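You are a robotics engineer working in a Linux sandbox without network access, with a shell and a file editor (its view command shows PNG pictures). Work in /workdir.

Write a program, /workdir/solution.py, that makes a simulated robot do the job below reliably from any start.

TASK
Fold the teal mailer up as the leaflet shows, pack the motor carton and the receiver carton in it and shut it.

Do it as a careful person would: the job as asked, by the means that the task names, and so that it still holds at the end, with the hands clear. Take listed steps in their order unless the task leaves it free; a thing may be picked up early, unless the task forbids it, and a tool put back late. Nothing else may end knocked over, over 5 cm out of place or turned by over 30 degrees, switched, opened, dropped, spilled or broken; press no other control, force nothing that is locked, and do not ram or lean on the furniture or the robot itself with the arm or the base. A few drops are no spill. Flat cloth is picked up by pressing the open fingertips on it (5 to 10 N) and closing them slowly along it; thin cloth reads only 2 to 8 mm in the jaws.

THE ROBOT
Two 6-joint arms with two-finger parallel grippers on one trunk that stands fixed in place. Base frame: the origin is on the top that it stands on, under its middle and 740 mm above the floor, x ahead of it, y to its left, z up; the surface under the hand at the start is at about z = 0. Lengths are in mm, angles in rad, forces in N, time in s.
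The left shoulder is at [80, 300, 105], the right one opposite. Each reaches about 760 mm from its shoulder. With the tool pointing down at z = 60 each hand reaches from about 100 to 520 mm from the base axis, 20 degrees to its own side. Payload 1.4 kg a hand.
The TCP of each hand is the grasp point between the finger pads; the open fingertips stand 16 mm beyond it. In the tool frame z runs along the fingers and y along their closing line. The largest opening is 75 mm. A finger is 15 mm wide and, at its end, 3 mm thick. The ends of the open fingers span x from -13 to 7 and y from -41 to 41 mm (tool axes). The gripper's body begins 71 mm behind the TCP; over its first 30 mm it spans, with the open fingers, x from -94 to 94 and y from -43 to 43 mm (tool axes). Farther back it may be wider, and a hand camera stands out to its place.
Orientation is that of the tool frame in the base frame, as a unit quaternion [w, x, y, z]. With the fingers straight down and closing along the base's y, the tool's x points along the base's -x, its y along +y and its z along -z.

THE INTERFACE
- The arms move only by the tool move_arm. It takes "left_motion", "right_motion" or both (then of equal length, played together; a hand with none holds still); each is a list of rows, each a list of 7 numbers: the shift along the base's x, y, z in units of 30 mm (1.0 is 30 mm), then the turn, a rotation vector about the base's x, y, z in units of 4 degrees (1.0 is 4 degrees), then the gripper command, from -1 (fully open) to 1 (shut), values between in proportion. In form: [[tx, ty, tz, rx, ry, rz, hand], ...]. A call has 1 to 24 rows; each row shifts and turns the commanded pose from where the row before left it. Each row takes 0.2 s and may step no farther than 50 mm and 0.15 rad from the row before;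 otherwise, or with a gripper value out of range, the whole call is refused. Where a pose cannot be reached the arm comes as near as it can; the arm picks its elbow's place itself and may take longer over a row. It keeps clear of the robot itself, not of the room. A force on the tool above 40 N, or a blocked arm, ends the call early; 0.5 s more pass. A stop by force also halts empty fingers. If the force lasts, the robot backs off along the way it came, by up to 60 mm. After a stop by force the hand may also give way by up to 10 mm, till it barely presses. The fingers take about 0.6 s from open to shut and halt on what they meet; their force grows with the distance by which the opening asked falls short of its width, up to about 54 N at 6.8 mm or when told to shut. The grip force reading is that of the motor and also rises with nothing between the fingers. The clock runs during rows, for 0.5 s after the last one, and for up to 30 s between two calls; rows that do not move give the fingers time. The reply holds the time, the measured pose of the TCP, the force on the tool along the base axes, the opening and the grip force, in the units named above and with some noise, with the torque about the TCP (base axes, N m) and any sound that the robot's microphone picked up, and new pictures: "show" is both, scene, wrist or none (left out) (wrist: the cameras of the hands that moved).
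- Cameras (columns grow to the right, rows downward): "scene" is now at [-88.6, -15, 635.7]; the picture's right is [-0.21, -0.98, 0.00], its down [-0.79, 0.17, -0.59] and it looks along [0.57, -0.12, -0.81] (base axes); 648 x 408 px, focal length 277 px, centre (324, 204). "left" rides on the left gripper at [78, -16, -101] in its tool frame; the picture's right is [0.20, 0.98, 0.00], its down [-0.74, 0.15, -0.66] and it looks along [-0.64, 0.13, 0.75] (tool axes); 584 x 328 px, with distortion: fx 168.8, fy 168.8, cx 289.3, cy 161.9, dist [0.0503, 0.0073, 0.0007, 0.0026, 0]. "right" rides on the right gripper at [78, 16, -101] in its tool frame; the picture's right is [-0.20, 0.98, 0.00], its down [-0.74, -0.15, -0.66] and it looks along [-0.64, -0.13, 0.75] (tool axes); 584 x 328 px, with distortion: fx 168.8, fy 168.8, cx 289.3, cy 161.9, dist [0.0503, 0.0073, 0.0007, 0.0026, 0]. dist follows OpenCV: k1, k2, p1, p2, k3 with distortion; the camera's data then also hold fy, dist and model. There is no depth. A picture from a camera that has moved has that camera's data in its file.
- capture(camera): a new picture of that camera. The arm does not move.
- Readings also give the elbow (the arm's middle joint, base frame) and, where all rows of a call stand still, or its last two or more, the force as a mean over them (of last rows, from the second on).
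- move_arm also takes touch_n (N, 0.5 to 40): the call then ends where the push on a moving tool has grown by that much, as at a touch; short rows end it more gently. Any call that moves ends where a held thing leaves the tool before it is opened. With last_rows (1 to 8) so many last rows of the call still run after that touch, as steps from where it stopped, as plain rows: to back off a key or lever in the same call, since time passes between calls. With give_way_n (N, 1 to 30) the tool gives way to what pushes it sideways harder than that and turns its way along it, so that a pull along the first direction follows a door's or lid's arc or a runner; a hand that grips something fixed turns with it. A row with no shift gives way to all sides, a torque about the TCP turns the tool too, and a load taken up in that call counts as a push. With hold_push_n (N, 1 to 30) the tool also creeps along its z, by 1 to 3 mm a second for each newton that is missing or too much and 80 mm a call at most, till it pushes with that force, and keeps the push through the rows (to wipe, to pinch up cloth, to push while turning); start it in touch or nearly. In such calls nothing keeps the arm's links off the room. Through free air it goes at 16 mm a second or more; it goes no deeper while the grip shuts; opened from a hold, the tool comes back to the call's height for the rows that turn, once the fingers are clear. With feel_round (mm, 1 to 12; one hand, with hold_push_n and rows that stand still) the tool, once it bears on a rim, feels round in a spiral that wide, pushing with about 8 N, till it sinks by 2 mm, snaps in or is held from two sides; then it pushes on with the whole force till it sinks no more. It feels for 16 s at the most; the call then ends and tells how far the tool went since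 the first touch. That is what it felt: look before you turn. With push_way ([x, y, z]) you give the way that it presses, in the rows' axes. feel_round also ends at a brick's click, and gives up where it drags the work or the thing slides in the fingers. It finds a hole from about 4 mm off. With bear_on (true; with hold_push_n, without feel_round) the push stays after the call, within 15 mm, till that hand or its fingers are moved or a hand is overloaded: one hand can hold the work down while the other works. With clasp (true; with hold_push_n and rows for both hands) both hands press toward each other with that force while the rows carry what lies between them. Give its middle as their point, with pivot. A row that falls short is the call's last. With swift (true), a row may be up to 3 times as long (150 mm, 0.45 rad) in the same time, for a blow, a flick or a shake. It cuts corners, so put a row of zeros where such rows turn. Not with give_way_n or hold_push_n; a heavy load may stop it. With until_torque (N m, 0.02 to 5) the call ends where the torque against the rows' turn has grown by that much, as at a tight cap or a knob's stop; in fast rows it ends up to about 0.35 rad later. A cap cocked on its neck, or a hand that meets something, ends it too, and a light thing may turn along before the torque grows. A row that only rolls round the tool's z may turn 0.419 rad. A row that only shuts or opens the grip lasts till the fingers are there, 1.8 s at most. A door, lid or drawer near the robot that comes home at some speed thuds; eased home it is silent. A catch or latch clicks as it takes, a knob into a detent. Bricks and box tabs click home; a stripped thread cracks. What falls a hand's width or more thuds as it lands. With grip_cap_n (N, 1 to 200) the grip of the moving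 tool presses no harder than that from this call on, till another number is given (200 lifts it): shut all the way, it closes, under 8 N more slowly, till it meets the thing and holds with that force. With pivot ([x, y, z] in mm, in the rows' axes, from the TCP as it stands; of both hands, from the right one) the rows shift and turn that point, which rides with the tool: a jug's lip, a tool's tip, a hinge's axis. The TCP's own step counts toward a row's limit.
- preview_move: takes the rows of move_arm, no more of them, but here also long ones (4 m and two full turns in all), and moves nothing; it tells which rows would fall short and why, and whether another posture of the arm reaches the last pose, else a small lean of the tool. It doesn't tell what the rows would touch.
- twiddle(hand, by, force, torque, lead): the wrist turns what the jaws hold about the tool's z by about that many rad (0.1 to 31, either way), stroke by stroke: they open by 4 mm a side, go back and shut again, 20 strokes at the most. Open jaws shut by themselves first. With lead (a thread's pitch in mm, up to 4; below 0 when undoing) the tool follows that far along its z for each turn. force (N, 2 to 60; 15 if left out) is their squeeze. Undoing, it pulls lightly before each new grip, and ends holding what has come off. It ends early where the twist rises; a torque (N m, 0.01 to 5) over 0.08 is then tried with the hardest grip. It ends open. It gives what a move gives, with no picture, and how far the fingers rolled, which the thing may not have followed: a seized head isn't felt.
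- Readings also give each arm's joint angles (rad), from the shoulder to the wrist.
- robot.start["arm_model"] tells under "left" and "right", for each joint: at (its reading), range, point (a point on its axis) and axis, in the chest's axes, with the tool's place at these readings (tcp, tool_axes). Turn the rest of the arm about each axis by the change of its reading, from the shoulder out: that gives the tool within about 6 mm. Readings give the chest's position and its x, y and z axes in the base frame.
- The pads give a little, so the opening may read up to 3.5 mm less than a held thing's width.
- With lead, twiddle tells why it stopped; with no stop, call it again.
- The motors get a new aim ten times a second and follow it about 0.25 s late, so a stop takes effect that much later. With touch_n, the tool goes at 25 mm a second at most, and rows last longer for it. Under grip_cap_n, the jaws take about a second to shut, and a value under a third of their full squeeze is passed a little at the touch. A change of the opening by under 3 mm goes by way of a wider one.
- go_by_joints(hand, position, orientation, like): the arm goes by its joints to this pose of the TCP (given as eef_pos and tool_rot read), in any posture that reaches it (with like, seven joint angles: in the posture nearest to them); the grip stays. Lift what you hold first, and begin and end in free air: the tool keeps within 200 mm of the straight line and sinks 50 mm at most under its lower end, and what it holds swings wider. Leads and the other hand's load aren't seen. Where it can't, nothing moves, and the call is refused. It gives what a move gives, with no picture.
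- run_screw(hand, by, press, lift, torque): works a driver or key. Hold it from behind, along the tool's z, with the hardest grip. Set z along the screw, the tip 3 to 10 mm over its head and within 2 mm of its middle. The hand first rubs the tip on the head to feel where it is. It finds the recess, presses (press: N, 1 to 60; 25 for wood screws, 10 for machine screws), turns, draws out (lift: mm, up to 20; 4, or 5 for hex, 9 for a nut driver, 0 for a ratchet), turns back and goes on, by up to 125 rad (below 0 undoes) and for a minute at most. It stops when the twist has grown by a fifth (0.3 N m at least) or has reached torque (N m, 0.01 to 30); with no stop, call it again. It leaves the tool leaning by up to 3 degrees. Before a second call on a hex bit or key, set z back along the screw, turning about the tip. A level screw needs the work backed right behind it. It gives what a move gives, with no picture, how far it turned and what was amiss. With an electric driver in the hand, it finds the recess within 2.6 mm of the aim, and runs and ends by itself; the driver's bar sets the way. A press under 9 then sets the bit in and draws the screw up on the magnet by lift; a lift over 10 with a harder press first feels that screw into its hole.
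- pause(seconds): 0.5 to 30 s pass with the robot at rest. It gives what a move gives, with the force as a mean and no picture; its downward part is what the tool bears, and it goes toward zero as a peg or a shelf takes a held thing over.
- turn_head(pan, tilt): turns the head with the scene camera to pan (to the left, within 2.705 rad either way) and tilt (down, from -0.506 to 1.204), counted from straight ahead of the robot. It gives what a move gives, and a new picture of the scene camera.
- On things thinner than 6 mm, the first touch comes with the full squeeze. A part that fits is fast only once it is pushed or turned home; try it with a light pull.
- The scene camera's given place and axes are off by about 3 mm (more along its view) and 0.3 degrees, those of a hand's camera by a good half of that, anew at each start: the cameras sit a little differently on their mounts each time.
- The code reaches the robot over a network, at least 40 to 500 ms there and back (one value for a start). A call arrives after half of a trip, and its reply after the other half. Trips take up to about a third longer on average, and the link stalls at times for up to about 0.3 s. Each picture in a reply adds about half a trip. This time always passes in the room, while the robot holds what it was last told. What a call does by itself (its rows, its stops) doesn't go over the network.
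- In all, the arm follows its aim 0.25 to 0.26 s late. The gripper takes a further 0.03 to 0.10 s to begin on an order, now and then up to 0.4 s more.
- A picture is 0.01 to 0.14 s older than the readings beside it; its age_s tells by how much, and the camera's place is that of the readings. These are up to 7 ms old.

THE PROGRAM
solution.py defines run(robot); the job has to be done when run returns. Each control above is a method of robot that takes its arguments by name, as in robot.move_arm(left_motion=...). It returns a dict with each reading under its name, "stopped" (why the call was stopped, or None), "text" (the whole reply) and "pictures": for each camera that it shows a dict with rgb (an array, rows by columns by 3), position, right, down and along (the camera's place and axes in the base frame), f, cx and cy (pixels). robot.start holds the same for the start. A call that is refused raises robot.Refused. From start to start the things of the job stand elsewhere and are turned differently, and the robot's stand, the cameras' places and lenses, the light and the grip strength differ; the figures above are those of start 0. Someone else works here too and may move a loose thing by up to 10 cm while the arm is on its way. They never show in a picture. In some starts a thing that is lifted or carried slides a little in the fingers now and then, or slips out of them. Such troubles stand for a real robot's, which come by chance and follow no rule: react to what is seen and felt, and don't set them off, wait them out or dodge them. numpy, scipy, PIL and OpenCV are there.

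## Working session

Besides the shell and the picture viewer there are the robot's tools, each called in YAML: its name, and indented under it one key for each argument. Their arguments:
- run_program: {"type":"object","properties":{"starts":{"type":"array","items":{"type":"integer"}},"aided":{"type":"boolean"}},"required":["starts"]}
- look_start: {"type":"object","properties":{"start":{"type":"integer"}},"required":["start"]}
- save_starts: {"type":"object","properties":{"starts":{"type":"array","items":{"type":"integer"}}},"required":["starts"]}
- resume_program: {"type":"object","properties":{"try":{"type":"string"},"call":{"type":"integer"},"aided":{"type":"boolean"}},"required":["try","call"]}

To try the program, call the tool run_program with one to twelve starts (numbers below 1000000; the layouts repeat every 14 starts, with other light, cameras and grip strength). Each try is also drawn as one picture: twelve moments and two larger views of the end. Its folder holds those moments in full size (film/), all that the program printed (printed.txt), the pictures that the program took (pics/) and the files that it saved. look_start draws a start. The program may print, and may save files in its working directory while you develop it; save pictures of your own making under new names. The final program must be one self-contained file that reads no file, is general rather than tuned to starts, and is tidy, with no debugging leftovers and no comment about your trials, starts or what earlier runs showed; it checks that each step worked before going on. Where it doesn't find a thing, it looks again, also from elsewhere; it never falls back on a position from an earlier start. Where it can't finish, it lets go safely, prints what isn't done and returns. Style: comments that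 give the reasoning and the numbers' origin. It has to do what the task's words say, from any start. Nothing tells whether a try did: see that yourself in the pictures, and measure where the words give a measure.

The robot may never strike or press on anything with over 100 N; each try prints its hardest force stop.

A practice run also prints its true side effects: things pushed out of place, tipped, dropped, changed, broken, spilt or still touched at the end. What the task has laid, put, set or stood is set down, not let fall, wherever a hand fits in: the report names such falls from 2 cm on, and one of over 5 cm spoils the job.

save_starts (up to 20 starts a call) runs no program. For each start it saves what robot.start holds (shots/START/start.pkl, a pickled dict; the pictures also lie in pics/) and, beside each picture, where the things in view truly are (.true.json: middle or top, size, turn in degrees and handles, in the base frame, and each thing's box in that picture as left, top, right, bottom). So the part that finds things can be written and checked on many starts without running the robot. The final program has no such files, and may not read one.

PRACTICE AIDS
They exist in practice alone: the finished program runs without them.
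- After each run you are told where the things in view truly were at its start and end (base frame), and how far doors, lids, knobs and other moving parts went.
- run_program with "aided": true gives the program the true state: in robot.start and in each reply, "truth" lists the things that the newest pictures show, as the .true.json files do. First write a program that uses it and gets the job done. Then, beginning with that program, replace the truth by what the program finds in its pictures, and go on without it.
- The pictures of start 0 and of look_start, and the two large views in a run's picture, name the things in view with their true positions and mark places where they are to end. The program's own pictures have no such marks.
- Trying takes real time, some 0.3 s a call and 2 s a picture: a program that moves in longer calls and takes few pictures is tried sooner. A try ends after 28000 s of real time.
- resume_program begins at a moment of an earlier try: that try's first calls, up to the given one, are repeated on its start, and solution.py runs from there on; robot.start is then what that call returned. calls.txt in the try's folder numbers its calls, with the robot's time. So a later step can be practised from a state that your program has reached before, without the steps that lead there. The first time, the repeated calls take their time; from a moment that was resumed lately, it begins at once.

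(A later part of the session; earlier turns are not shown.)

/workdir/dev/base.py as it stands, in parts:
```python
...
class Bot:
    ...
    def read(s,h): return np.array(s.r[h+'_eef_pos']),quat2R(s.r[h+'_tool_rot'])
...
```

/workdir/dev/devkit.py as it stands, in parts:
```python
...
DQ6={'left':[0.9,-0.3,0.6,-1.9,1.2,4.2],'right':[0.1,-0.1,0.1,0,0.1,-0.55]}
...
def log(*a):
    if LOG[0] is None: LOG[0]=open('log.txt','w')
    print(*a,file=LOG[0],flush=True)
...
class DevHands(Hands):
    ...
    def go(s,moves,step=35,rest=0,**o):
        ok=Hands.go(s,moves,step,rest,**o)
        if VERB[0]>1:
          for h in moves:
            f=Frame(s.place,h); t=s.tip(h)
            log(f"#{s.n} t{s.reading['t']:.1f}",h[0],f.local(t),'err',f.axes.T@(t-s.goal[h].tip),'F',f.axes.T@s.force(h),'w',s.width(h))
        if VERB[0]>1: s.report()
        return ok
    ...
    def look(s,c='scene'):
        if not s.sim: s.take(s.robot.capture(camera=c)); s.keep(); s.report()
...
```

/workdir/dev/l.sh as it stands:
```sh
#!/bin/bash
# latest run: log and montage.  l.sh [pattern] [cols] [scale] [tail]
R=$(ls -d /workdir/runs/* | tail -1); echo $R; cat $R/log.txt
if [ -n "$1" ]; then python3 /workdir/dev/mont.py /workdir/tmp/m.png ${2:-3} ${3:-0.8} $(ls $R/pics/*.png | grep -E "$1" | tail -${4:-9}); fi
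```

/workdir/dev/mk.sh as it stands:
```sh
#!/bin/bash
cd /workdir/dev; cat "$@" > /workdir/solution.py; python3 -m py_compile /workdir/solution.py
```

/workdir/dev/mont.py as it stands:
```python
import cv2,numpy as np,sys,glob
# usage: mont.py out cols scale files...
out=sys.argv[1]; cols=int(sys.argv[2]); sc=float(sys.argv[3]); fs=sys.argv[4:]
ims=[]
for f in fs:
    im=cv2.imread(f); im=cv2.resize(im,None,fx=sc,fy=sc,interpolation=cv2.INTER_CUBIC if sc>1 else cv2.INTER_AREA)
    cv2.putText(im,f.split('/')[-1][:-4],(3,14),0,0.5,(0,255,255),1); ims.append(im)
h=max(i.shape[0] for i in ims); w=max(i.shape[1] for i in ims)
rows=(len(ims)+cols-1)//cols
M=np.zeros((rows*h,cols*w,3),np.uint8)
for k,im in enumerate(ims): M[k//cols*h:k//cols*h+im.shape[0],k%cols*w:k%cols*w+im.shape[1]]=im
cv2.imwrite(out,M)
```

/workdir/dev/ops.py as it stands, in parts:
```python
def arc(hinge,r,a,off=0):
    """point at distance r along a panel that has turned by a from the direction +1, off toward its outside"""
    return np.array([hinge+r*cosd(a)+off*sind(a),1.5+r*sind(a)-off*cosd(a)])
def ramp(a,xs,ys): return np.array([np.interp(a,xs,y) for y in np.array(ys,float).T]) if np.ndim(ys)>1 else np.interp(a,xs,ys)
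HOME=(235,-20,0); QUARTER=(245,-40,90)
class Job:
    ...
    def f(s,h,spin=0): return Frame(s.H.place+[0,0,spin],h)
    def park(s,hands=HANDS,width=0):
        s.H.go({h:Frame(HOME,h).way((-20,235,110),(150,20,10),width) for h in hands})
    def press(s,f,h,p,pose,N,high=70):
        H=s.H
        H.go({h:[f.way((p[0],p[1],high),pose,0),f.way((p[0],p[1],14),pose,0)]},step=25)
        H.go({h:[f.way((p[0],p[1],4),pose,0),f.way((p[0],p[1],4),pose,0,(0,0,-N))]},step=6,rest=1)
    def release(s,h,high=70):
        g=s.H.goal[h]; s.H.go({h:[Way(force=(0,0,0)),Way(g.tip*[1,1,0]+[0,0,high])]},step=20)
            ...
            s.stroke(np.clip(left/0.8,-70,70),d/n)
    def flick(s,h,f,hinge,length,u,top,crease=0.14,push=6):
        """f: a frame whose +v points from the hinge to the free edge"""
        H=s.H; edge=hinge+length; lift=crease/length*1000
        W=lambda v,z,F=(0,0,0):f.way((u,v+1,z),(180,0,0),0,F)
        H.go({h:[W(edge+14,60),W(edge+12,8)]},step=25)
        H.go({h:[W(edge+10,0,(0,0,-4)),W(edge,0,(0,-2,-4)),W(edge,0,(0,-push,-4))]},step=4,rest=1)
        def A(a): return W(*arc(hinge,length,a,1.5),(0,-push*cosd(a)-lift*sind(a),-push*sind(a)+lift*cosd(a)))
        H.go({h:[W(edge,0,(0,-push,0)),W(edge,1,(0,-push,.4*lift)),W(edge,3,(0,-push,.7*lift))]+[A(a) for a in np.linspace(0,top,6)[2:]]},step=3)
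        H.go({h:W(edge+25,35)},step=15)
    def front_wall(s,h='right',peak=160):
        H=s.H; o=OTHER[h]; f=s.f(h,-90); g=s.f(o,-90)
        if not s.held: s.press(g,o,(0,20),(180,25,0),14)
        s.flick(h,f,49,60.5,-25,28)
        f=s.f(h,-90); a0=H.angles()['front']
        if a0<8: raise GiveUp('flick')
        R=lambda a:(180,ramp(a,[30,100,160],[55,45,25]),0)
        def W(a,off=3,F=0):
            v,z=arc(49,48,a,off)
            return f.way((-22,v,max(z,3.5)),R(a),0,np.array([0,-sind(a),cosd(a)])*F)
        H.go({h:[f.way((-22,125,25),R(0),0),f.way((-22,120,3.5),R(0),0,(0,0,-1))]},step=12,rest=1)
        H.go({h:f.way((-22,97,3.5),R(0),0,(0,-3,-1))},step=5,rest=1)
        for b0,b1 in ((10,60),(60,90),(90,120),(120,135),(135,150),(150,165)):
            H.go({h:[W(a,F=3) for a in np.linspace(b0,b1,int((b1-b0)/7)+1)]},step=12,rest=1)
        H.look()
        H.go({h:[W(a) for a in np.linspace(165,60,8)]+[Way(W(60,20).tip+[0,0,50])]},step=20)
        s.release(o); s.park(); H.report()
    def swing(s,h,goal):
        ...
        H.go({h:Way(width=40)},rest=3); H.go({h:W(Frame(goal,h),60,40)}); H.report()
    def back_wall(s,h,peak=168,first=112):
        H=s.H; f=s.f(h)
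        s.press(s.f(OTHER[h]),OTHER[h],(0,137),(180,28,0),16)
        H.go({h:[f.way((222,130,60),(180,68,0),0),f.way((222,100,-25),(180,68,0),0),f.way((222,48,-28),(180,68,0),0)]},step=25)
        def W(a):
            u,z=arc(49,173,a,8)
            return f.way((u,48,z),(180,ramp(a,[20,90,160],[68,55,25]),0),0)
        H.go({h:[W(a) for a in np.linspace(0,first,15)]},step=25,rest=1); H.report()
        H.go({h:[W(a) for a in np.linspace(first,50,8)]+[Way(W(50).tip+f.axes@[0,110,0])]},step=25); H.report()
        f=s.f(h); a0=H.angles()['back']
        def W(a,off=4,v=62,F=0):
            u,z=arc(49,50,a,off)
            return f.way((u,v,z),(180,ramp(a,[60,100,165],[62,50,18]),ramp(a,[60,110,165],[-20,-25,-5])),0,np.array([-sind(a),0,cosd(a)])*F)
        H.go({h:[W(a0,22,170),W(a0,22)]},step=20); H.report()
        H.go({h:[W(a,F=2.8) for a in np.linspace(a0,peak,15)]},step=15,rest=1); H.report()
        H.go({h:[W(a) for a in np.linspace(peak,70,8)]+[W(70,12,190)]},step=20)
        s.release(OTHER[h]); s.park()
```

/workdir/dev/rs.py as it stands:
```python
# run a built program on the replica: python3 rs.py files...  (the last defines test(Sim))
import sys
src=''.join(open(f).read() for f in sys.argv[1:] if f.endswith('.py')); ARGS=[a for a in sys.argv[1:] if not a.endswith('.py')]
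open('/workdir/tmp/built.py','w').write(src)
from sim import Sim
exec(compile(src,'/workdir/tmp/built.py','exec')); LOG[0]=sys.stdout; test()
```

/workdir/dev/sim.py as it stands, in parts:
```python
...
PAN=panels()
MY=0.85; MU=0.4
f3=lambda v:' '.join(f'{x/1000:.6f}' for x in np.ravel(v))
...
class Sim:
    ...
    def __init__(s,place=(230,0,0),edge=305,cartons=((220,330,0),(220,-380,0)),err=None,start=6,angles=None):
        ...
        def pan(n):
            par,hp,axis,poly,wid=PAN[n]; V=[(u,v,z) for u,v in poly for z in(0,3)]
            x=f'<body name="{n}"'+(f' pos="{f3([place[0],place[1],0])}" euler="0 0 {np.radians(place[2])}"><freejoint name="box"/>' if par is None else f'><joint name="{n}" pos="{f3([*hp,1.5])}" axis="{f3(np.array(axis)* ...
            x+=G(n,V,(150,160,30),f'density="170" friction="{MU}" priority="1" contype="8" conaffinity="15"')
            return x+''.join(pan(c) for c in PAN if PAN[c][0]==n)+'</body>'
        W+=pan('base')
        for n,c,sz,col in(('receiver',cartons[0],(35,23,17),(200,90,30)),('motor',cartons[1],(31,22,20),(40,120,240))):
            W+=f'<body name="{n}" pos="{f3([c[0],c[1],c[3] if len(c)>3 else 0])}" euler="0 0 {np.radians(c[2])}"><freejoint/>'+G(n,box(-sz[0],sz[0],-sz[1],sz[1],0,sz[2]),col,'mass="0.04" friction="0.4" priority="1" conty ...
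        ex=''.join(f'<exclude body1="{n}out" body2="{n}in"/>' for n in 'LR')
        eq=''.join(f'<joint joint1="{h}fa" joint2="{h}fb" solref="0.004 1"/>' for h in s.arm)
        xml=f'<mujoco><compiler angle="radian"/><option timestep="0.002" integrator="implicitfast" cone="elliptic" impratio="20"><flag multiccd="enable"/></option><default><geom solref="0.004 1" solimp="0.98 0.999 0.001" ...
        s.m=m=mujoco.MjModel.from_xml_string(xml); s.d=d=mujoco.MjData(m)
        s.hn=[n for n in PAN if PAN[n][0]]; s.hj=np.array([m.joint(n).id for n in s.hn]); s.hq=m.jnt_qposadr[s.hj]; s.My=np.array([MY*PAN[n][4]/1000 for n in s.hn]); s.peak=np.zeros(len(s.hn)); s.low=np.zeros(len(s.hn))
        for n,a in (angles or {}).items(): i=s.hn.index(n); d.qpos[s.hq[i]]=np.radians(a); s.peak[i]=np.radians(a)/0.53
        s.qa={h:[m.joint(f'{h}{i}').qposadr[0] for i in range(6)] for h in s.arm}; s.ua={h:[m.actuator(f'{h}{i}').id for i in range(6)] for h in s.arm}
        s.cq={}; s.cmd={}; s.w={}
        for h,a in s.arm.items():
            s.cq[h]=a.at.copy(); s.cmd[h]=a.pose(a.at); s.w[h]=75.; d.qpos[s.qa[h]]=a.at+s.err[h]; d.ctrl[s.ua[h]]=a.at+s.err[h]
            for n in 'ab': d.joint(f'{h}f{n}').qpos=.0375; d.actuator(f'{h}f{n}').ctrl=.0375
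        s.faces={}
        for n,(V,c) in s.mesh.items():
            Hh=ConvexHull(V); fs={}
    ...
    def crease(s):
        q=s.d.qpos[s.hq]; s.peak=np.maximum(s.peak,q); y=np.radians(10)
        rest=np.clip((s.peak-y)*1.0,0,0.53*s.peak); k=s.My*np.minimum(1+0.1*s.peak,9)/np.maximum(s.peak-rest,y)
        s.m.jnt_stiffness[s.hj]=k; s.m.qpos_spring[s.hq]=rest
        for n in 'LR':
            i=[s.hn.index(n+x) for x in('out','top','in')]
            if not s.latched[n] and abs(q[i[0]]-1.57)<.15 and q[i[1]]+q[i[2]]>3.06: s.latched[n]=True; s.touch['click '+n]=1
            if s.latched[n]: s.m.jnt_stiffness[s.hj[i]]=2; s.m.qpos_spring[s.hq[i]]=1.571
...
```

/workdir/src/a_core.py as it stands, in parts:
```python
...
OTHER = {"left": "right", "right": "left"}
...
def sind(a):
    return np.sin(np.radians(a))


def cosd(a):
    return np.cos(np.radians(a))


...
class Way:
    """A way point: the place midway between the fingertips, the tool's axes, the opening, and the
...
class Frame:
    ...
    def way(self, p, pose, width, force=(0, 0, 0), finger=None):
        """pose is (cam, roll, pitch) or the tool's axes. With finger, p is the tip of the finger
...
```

```bash
cd /workdir/dev; python3 - <<'EOF'
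s=open('ops.py').read()
s=s.replace("top,crease=0.14,push=6)","top,crease=0.19,push=14)")
s=s.replace("def A(a): return W(*arc(hinge,length,a,1.5),(0,-push*cosd(a)-lift*sind(a),-push*sind(a)+lift*cosd(a)))","def A(a): T=lift*min(1,a/18); return W(*arc(hinge,length,a,1.5),(0,-push*cosd(a)-T*sind(a),-push*sind(a)+T*cosd(a)))")
s=s.replace("[W(edge,0,(0,-push,0)),W(edge,1,(0,-push,.4*lift)),W(edge,3,(0,-push,.7*lift))]+[A(a) for a in np.linspace(0,top,6)[2:]]},step=3)","[A(a) for a in np.linspace(0,top,7)]},step=3)")
s=s.replace("H.go({h:W(edge+25,35)},step=15)","H.go({h:[A(top*.6),W(*arc(hinge,length,top*.5,1.5),(0,-3,0)),W(edge+15,25)]},step=10)")
s=s.replace("s.flick(h,f,49,60.5,-25,28)","H.go({o:Way(force=(0,0,-27))}); s.flick(h,f,49,60.5,-20,34)").replace("if a0<8","if a0<6")
open('ops.py','w').write(s)
EOF
cat > m1.py <<'EOF'
def run(robot):
    H=DevHands(robot,DQ6,('026_start6',19)); J=Job(H); J.held=True
    try:
        J.front_wall(); H.look(); J.swing('left',HOME); J.park(); H.look()
    except GiveUp as e: log('GIVEUP',e)
EOF
./mk.sh ../src/a_core.py devkit.py ops.py m1.py
```

```text
(no output)
```

resume_program:
  try: "026_start6"
  call: 19
  aided: true

```text
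start 6: the program ran to its end; ended at 105 s after 25 calls; force stops 0; side effects: none; picture: runs/032_start6/film.png
truly, at the start (base frame, mm): teal mailer middle [261.0, -83.0, 2.0], turned 99.0 degrees; motor carton middle [277.0, -357.0, 10.0], turned -53.0 degrees; teal mailer inside top [257.0, -84.0, 3.0], turned 99.0 degrees; receiver carton middle [250.0, 218.0, 9.0], turned -4.0 degrees; teal mailer left inner wall middle [288.0, -262.0, 2.0], turned to -0.0 degrees (shut 90.0, open 0.0); teal mailer left front ear middle [353.0, -171.0, 2.0], turned to -0.0 degrees (shut 90.0, open 0.0); teal mailer left wall top middle [283.0, -229.0, 2.0], turned to -0.0 degrees (shut 90.0, open 0.0); teal mailer left outer wall middle [278.0, -196.0, 2.0], turned to -0.0 degrees (shut 90.0, open 0.0); teal mailer left back ear middle [199.0, -195.0, 2.0], turned to 0.0 degrees (shut 90.0, open 0.0); teal mailer front wall middle [339.0, -71.0, 2.0], turned to 0.0 degrees (shut 90.0, open 0.0); teal mailer right inner wall middle [233.0, 96.0, 2.0], turned to -0.0 degrees (shut 90.0, open 0.0); teal mailer right front ear middle [322.0, 29.0, 2.0], turned to -0.0 degrees (shut 90.0, open 0.0); teal mailer right wall top middle [238.0, 63.0, 2.0], turned to -0.0 degrees (shut 90.0, open 0.0); teal mailer left lid wing middle [120.0, -200.0, 2.0], turned to 0.0 degrees (shut 90.0, open 0.0); teal mailer back wall middle [182.0, -95.0, 2.0], turned to -0.0 degrees (shut 90.0, open 0.0); teal mailer right outer wall middle [243.0, 30.0, 2.0], turned to -0.0 degrees (shut 90.0, open 0.0)
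truly, at the end (base frame, mm): teal mailer middle [232.0, -20.0, 2.0], turned -90.0 degrees; motor carton middle [277.0, -357.0, 10.0], turned -53.0 degrees; teal mailer inside top [236.0, -20.0, 3.0], turned -90.0 degrees; receiver carton middle [274.0, 252.0, 9.0], turned -6.0 degrees; teal mailer right inner wall middle [233.0, -201.0, 3.0], turned to 0.0 degrees (shut 90.0, open 0.0); teal mailer left inner wall middle [231.0, 161.0, 2.0], turned to 0.0 degrees (shut 90.0, open 0.0); teal mailer right wall top middle [233.0, -168.0, 2.0], turned to 0.2 degrees (shut 90.0, open 0.0); teal mailer left wall top middle [231.0, 128.0, 2.0], turned to 0.1 degrees (shut 90.0, open 0.0); teal mailer left front ear middle [174.0, 80.0, 30.0], turned to -13.5 degrees (shut 90.0, open 0.0); teal mailer right front ear middle [175.0, -121.0, 30.0], turned to -13.5 degrees (shut 90.0, open 0.0); teal mailer right outer wall middle [233.0, -134.0, 2.0], turned to 0.6 degrees (shut 90.0, open 0.0); teal mailer left outer wall middle [231.0, 94.0, 2.0], turned to 0.0 degrees (shut 90.0, open 0.0); teal mailer right back ear middle [311.0, -121.0, 2.0], turned to 0.7 degrees (shut 90.0, open 0.0); teal mailer left back ear middle [309.0, 82.0, 2.0], turned to 0.4 degrees (shut 90.0, open 0.0); teal mailer right lid wing middle [390.0, -113.0, 2.0], turned to 0.6 degrees (shut 90.0, open 0.0); teal mailer front wall middle [179.0, -20.0, 31.0], turned to 83.2 degrees (shut 90.0, open 0.0)
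truly, parts that move: teal mailer left inner wall turns from 90 (shut) to 0 (open) degrees: -0 at the start, -0 to -0 on the way, 0 at the end; teal mailer left front ear turns from 90 (shut) to 0 (open) degrees: -0 at the start, -29.7 to 0.3 on the way, -13.5 at the end; teal mailer left wall top turns from 90 (shut) to 0 (open) degrees: -0 at the start, -0 to 0.1 on the way, 0.1 at the end; teal mailer left outer wall turns from 90 (shut) to 0 (open) degrees: -0 at the start, -0 to 0.2 on the way, 0 at the end; teal mailer left back ear turns from 90 (shut) to 0 (open) degrees: 0 at the start, 0 to 0.4 on the way, 0.4 at the end; teal mailer front wall turns from 90 (shut) to 0 (open) degrees: 0 at the start, 0 to 147.8 on the way, 83.2 at the end; teal mailer right inner wall turns from 90 (shut) to 0 (open) degrees: -0 at the start, -0 to -0 on the way, 0 at the end; teal mailer right front ear turns from 90 (shut) to 0 (open) degrees: -0 at the start, -29.7 to 0.1 on the way, -13.5 at the end
```

```bash
cd /workdir/dev; ./l.sh scene 3 0.8 3
```

```text
/workdir/runs/032_start6
#20 t46.0 l [27.5  4.3 -6.3] err [  7.5   4.3 -10.3] F [  2.8   0.4 -22. ] w 0.0
     [243. -41.  92.] tilt 0  
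#21 t48.8 r [-122.1  -23.1    8.2] err [ 0.4 -3.1  0.2] F [-0.3  0.3  0.9] w 0.0
#22 t51.8 r [-108.8  -21.2    0.3] err [ 1.7 -1.2  0.3] F [13.6  0.3 -3.2] w 0.0
#23 t55.4 r [-101.6  -20.9   29.5] err [-0.6 -0.9 -4.6] F [13.2  0.4 -1.5] w 0.0
     [243. -41.  92.] tilt 0 front=28 
#24 t57.8 r [-127.7  -20.6   23.8] err [-2.2 -0.6 -1.2] F [ 0.2 -0.1  1.2] w 0.0
     [243. -41.  92.] tilt 0 front=10 
#25 t61.2 r [-120.4  -23.4    1.1] err [-0.4 -1.4 -2.4] F [-1.5 -0.2  0.5] w 0.0
#26 t63.4 r [-97.5 -24.7   2. ] err [-0.5 -2.7 -1.5] F [ 3.  -0.1 -0.7] w 0.0
     [243. -41.  92.] tilt 0 front=14 
#27 t66.4 r [-75.8 -23.3  39.4] err [-0.2 -1.3 -2.2] F [0.4 0.4 3.8] w 0.0
     [243. -41.  92.] tilt 0 front=57 
#28 t68.6 r [-53.5 -22.5  48. ] err [-1.5 -0.5 -1.5] F [ 3.9 -0.2 -0.5] w 0.0
     [243. -41.  92.] tilt 0 front=86 
#29 t70.8 r [-28.9 -22.4  44. ] err [-1.3 -0.4 -0.6] F [ 2.7  0.1 -0.8] w 0.0
     [243. -41.  92.] tilt 0 front=117 
#30 t72.6 r [-17.9 -22.6  36.5] err [-0.8 -0.6 -1.1] F [ 1.6 -0.2 -1.4] w 0.0
     [243. -41.  92.] tilt 0 front=133 
#31 t74.4 r [-13.4 -22.8  32.3] err [-4.5 -0.8  4.2] F [ 6.1 -0.4 -8.7] w 0.0
     [243. -41.  92.] tilt 0 front=140 Lfe=-11 Rfe=-11 
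#32 t76.2 r [ -9.9 -22.7  27.7] err [-6.5 -0.7 10.9] F [  7.7  -0.4 -12.8] w 0.0
     [243. -41.  92.] tilt 0 front=147 Lfe=-28 Rfe=-28 
     [243. -41.  92.] tilt 0 front=148 Lfe=-30 Rfe=-30 
#34 t80.1 r [-90.6 -22.4  82.8] err [ 0.7 -0.4 -0.3] F [-1.8 -0.2  1. ] w 0.0
     [243. -40.  92.] tilt 0 front=83 Lfe=-14 Rfe=-14 
#35 t83.3 l [19.4  1.9 67.7] err [-0.6  1.9 -2.3] F [ 1.2 -0.3  1.4] w 0.0
     [243. -41.  92.] tilt 0 front=83 Lfe=-14 Rfe=-14 
#36 t85.7 l [256.1  22.4 109.2] err [-0.7  3.4 -0.8] F [ 1.1 -0.8  2.7] w 0.0
#36 t85.7 r [-213.3  -34.3  112. ] err [-0.4  1.1  2. ] F [ 1.  -0.4 -3.7] w 0.0
#38 t91.3 l [-53.8  26.5  36.2] err [-0.6  1.5 -0. ] F [ 0.1 -0.2  0.2] w 40.1
#39 t93.4 l [-51.5  24.   36.1] err [-3.5 -1.  -0.2] F [0.4 0.1 0.4] w 2.4
     [243. -42.  92.] tilt 0 front=90 Lfe=-14 Rfe=-14 
#40 t97.6 l [-46.3  25.2  36.1] err [-0.3  0.2 -0.2] F [ 0.   0.  -0.1] w 2.4
     [232. -20.   0.] tilt 1 front=89 Lfe=-14 Rfe=-14 
#41 t99.6 l [-46.5  26.3  35.7] err [-0.5  1.3 -0.5] F [ 0.  -0.2  0. ] w 40.5
     [232. -20.   0.] tilt 0 front=83 Lfe=-14 Rfe=-14 
#42 t101.0 l [-50.6  25.7  95.3] err [-0.4  0.7 -1. ] F [-0.1 -0.   0.3] w 40.5
#43 t104.0 l [-18.4 233.2 111.1] err [-1.4 -1.8  1.1] F [0.6 0.9 1.6] w 0.0
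#43 t104.0 r [-15.1 235.8 112.7] err [1.9 0.8 2.7] F [-0.6 -1.4 -4.7] w 0.0
```

```bash
cd /workdir/dev; python3 - <<'EOF'
s=open('sim.py').read()
s=s.replace("MY=0.85; MU=0.4","MY=1.1; MU=0.38")
s=s.replace("""q=s.d.qpos[s.hq]; s.peak=np.maximum(s.peak,q); y=np.radians(10)
        rest=np.clip((s.peak-y)*1.0,0,0.53*s.peak); k=s.My*np.minimum(1+0.1*s.peak,9)/np.maximum(s.peak-rest,y)""",
"""q=s.d.qpos[s.hq]; s.peak=np.maximum(s.peak,q); y=np.radians(15)
        rest=np.clip(np.minimum(s.peak-y,0.615*s.peak-0.122),0,9); k=s.My/np.maximum(s.peak-rest,y)""")
s=s.replace("s.peak[i]=np.radians(a)/0.53","s.peak[i]=np.radians(a+7)/0.615")
s=s.replace("frictionloss=\"{0.1*MY*wid/1000}\"","frictionloss=\"{0.05*MY*wid/1000}\"")
open('sim.py','w').write(s)
s=open('ops.py').read()
i=s.index('    def back_wall')
s=s[:i]+'''    def back_wall(s,h,stops=(143,)):
        H=s.H; f=s.f(h)
        s.press(s.f(OTHER[h]),OTHER[h],(0,137),(180,28,0),20)
        H.go({h:[f.way((222,130,60),(180,68,0),0),f.way((222,100,-25),(180,68,0),0),f.way((222,48,-28),(180,68,0),0)]},step=25)
        def W(a):
            u,z=arc(49,173,a,ramp(a,[90,130],[8,3]))
            return f.way((u,ramp(a,[90,130],[48,40]),z),(180,ramp(a,[20,90,150],[68,55,30]),ramp(a,[80,120],[0,-10])),0)
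        a0=0
        for a1 in stops:
            H.go({h:[W(a) for a in np.linspace(a0,a1,int((a1-a0)/8)+2)]},step=25,rest=1); a0=a1
        H.go({h:[W(a) for a in np.linspace(a0,70,9)]+[Way(W(70).tip+f.axes@[0,120,0])]},step=25)
        s.release(OTHER[h]); s.park()
'''
open('ops.py','w').write(s)
EOF
cat > m1.py <<'EOF'
def run(robot):
    H=DevHands(robot,DQ6,('032_start6',43)); J=Job(H)
    try:
        J.back_wall('left',(30,90,110,125,135,143,150)); H.look()
    except GiveUp as e: log('GIVEUP',e)
def test():
    S=Sim(HOME,345,angles={'front':80}); H=DevHands(S); J=Job(H); J.park(); J.back_wall('left',(30,90,110,125,135,143,150))
EOF
python3 rs.py ../src/a_core.py devkit.py ops.py m1.py | tail -n +7;  ./mk.sh ../src/a_core.py devkit.py ops.py m1.py
```

```text
#4 t9.5 l [219.9  45.  -28. ] err [-2.1 -2.8  0. ] F [0.2 1.2 0.4] w 0
     [235.1 -19.7  -0. ] tilt 0 front=80 | r_pad/Rout:26
#5 t11.0 l [199.7  55.5  81.6] err [7.7 4.6 0.5] F [-1.5 -1.1  0.5] w 0
     [243.6 -13.9  -2.7] tilt 10 front=79 back=14 lid=10 Rout=3 Rtop=6 | r_pad/Rout:26 l_f1/tuck:3 l_pad/tuck:4 l_f0/tuck:2 l_f0/lid:1 l_f1/lid:8
#6 t13.3 l [ 53.2  44.5 174.3] err [ 3.1  1.1 -0.2] F [-0.6 -0.4  0.2] w 0
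     [240.8 -14.1  -1.5] tilt 4 front=80 back=84 lid=11 tuck=2 Rout=3 | l_pad/tuck:3 r_pad/Rout:33 l_f0/lid:2 l_f0/tuck:2 l_pad/lid:0 l_f1/tuck:2
#7 t14.6 l [ -8.7  37.4 167.2] err [ 2.2 -0.5  1.3] F [-0.5  0.1 -0.1] w 0
     [240.1 -14.2  -1.3] tilt 0 front=80 back=103 lid=11 tuck=2 | l_f0/tuck:5 l_f1/tuck:7 r_pad/Rout:27 l_pad/tuck:2
#8 t15.7 l [-52.   33.3 146.7] err [ 0.9 -0.8  1.4] F [-0.2  0.2 -0.1] w 0
     [239.9 -14.1  -1.2] tilt 0 front=80 back=119 lid=11 tuck=2 | l_pad/tuck:2 r_pad/Rout:24
#9 t16.8 l [-75.8  31.9 127.8] err [ 0.7 -0.7  1.8] F [-0.2 -0.1 -0.5] w 0
     [239.7 -14.1  -1.1] tilt 0 front=80 back=128 lid=12 tuck=3 | l_pad/tuck:2 r_pad/Rout:24
#10 t17.9 l [-90.9  31.4 110.3] err [ 1.1 -1.2  2.3] F [-0.3 -0.1 -0.6] w 0
     [239.2 -14.1  -0.9] tilt 0 front=80 back=130 lid=20 tuck=4 Lbe=-2 Rbe=-2 | l_pad/tuck:2 r_pad/Rout:24
#11 t18.8 l [-101.8   31.2   91.3] err [ 1.6 -1.7  0.7] F [-0.2  0.2 -0.1] w 0
     [238.7 -14.2  -0.7] tilt 0 front=80 back=130 lid=30 tuck=4 Lbe=-2 Rbe=-2 | l_pad/tuck:3 r_pad/Rout:26
#12 t23.5 l [111.8 165.6 160.9] err [ 1.4  2.2 -0.5] F [-0.3 -1.7 -1.1] w 0
     [238.5 -14.1  -0.6] tilt 0 front=80 back=73 lid=11 | l_pad/tuck:1 r_pad/Rout:26 l_f0/tuck:0 l_f1/tuck:0
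#13 t25.6 r [ -1.9 139.   73.4] err [-0.1 -3.9  3.4] F [ 0.2  1.1 -0.3] w 0
     [238.4 -14.2  -0.7] tilt 0 front=80 back=73 lid=11 | r_pad/Rout:22
#14 t27.3 l [-26.2 228.5 110.7] err [-0.2 -0.4  0.7] F [-0.   0.  -0.3] w 0
#14 t27.3 r [-20.2 241.3 110.8] err [0.4 0.2 0.8] F [-0.2 -0.3 -1.1] w 0
```

resume_program:
  try: "032_start6"
  call: 43
  aided: true

```text
start 6: the program ran to its end; ended at 139 s after 14 calls; force stops 0; side effects: none; picture: runs/033_start6/film.png
truly, at the start (base frame, mm): teal mailer middle [261.0, -83.0, 2.0], turned 99.0 degrees; motor carton middle [277.0, -357.0, 10.0], turned -53.0 degrees; teal mailer inside top [257.0, -84.0, 3.0], turned 99.0 degrees; receiver carton middle [250.0, 218.0, 9.0], turned -4.0 degrees; teal mailer left inner wall middle [288.0, -262.0, 2.0], turned to -0.0 degrees (shut 90.0, open 0.0); teal mailer left front ear middle [353.0, -171.0, 2.0], turned to -0.0 degrees (shut 90.0, open 0.0); teal mailer left wall top middle [283.0, -229.0, 2.0], turned to -0.0 degrees (shut 90.0, open 0.0); teal mailer left outer wall middle [278.0, -196.0, 2.0], turned to -0.0 degrees (shut 90.0, open 0.0); teal mailer left back ear middle [199.0, -195.0, 2.0], turned to 0.0 degrees (shut 90.0, open 0.0); teal mailer front wall middle [339.0, -71.0, 2.0], turned to 0.0 degrees (shut 90.0, open 0.0); teal mailer right inner wall middle [233.0, 96.0, 2.0], turned to -0.0 degrees (shut 90.0, open 0.0); teal mailer right front ear middle [322.0, 29.0, 2.0], turned to -0.0 degrees (shut 90.0, open 0.0); teal mailer right wall top middle [238.0, 63.0, 2.0], turned to -0.0 degrees (shut 90.0, open 0.0); teal mailer left lid wing middle [120.0, -200.0, 2.0], turned to 0.0 degrees (shut 90.0, open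 0.0); teal mailer back wall middle [182.0, -95.0, 2.0], turned to -0.0 degrees (shut 90.0, open 0.0); teal mailer right outer wall middle [243.0, 30.0, 2.0], turned to -0.0 degrees (shut 90.0, open 0.0)
truly, at the end (base frame, mm): teal mailer middle [233.0, -19.0, 11.0], turned -90.0 degrees; motor carton middle [277.0, -357.0, 10.0], turned -53.0 degrees; teal mailer inside top [237.0, -19.0, 12.0], turned -90.0 degrees; receiver carton middle [274.0, 252.0, 9.0], turned -6.0 degrees; teal mailer right inner wall middle [234.0, -200.0, 12.0], turned to 0.0 degrees (shut 90.0, open 0.0); teal mailer left inner wall middle [232.0, 161.0, 11.0], turned to -0.0 degrees (shut 90.0, open 0.0); teal mailer right wall top middle [234.0, -167.0, 11.0], turned to 1.3 degrees (shut 90.0, open 0.0); teal mailer left wall top middle [232.0, 128.0, 11.0], turned to 0.0 degrees (shut 90.0, open 0.0); teal mailer right front ear middle [183.0, -120.0, 50.0], turned to -13.4 degrees (shut 90.0, open 0.0); teal mailer left front ear middle [181.0, 81.0, 50.0], turned to -13.4 degrees (shut 90.0, open 0.0); teal mailer right outer wall middle [234.0, -133.0, 11.0], turned to -0.0 degrees (shut 90.0, open 0.0); teal mailer left outer wall middle [232.0, 95.0, 11.0], turned to 0.1 degrees (shut 90.0, open 0.0); teal mailer right back ear middle [311.0, -120.0, 2.0], turned to 0.1 degrees (shut 90.0, open 0.0); teal mailer left back ear middle [309.0, 82.0, 2.0], turned to 0.3 degrees (shut 90.0, open 0.0); teal mailer front wall middle [187.0, -20.0, 51.0], turned to 83.1 degrees (shut 90.0, open 0.0); teal mailer right lid wing middle [390.0, -112.0, 2.0], turned to 0.6 degrees (shut 90.0, open 0.0)
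truly, parts that move: teal mailer left inner wall turns from 90 (shut) to 0 (open) degrees: -0 at the start, -0 to -0 on the way, -0 at the end; teal mailer left front ear turns from 90 (shut) to 0 (open) degrees: -0 at the start, -29.7 to 0.3 on the way, -13.4 at the end; teal mailer left wall top turns from 90 (shut) to 0 (open) degrees: -0 at the start, -0 to 0.1 on the way, 0 at the end; teal mailer left outer wall turns from 90 (shut) to 0 (open) degrees: -0 at the start, -0 to 0.2 on the way, 0.1 at the end; teal mailer left back ear turns from 90 (shut) to 0 (open) degrees: 0 at the start, 0 to 0.4 on the way, 0.3 at the end; teal mailer front wall turns from 90 (shut) to 0 (open) degrees: 0 at the start, 0 to 147.8 on the way, 83.1 at the end; teal mailer right inner wall turns from 90 (shut) to 0 (open) degrees: -0 at the start, -0 to -0 on the way, 0 at the end; teal mailer right front ear turns from 90 (shut) to 0 (open) degrees: -0 at the start, -29.7 to 0.1 on the way, -13.4 at the end
```

```bash
cd /workdir/dev; ./l.sh scene 3 1.5 3
```

```text
/workdir/runs/033_start6
#44 t106.6 r [ -1.9 134.8  15. ] err [-1.9 -2.2  1. ] F [0.6 2.3 2.8] w 0.0
     [232. -20.   0.] tilt 0 front=83 Lfe=-14 Rfe=-14 
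#45 t109.2 r [ -2.3 137.6   0.4] err [-2.3  0.6 -3.6] F [  0.5   3.  -14.8] w 0.0
#46 t113.8 l [219.5  48.4 -29.1] err [-2.5  0.4 -1.1] F [-0.1  0.1  0.1] w 0.0
     [232. -20.   0.] tilt 0 front=83 Rfe=-14 
#47 t116.0 l [205.7  52.8  70.1] err [  2.9   3.8 -11. ] F [-0.5 -0.9  1.2] w 0.0
     [232. -21.   0.] tilt 8 back=14 front=83 lid=10 Rbe=4 Rfe=-13 Rout=6 Rtop=2 
#48 t119.0 l [ 58.2  50.4 173.6] err [ 1.2  2.4 -0.9] F [ 0.4 -3.3 -0.8] w 0.0
     [232. -20.   0.] tilt 0 back=11 front=83 Lfe=-14 Rfe=-13 Rtop=2 
#49 t121.0 l [ -5.2  46.8 165.2] err [-0.2  2.8 -0.7] F [-0.4 -3.  -1.7] w 0.0
#50 t122.8 l [-48.2  42.7 143.2] err [-0.9  1.7 -2.1] F [-0.6 -0.4 -0.7] w 0.0
     [232. -20.   0.] tilt 0 back=11 front=83 Lfe=-13 Rfe=-13 Rtop=2 
#51 t124.5 l [-71.9  41.3 124.7] err [-0.7  1.3 -1.3] F [-0.1  0.1  0.1] w 0.0
#52 t126.3 l [-88.   41.2 107.4] err [-0.6  1.2 -0.6] F [-0.3 -0.5 -0.7] w 0.0
#53 t127.9 l [-100.1   41.4   90.1] err [-0.8  1.4 -0.5] F [-0.1 -0.2 -0.3] w 0.0
#54 t133.3 l [116.6 169.  162.7] err [0.9 1.  1.4] F [ 0.5 -1.  -0.5] w 0.0
     [232. -20.   0.] tilt 0 back=11 front=83 Rfe=-13 Rtop=2 
#55 t136.2 r [ -3.  135.6  69.7] err [-2.  -2.4 -0.3] F [0.5 2.  2. ] w 0.0
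     [233. -19.   0.] tilt 11 back=12 front=83 Rfe=-13 
#56 t138.6 l [-15.2 234.3 108.3] err [ 2.8  0.3 -1.7] F [-0.4  0.1  0.5] w 0.0
#56 t138.6 r [-19.5 235.8 109. ] err [-1.5 -0.2 -1. ] F [-0.   0.1 -0.1] w 0.0
     [233. -19.   0.] tilt 11 front=83 Lfe=-13 Rfe=-13 
```

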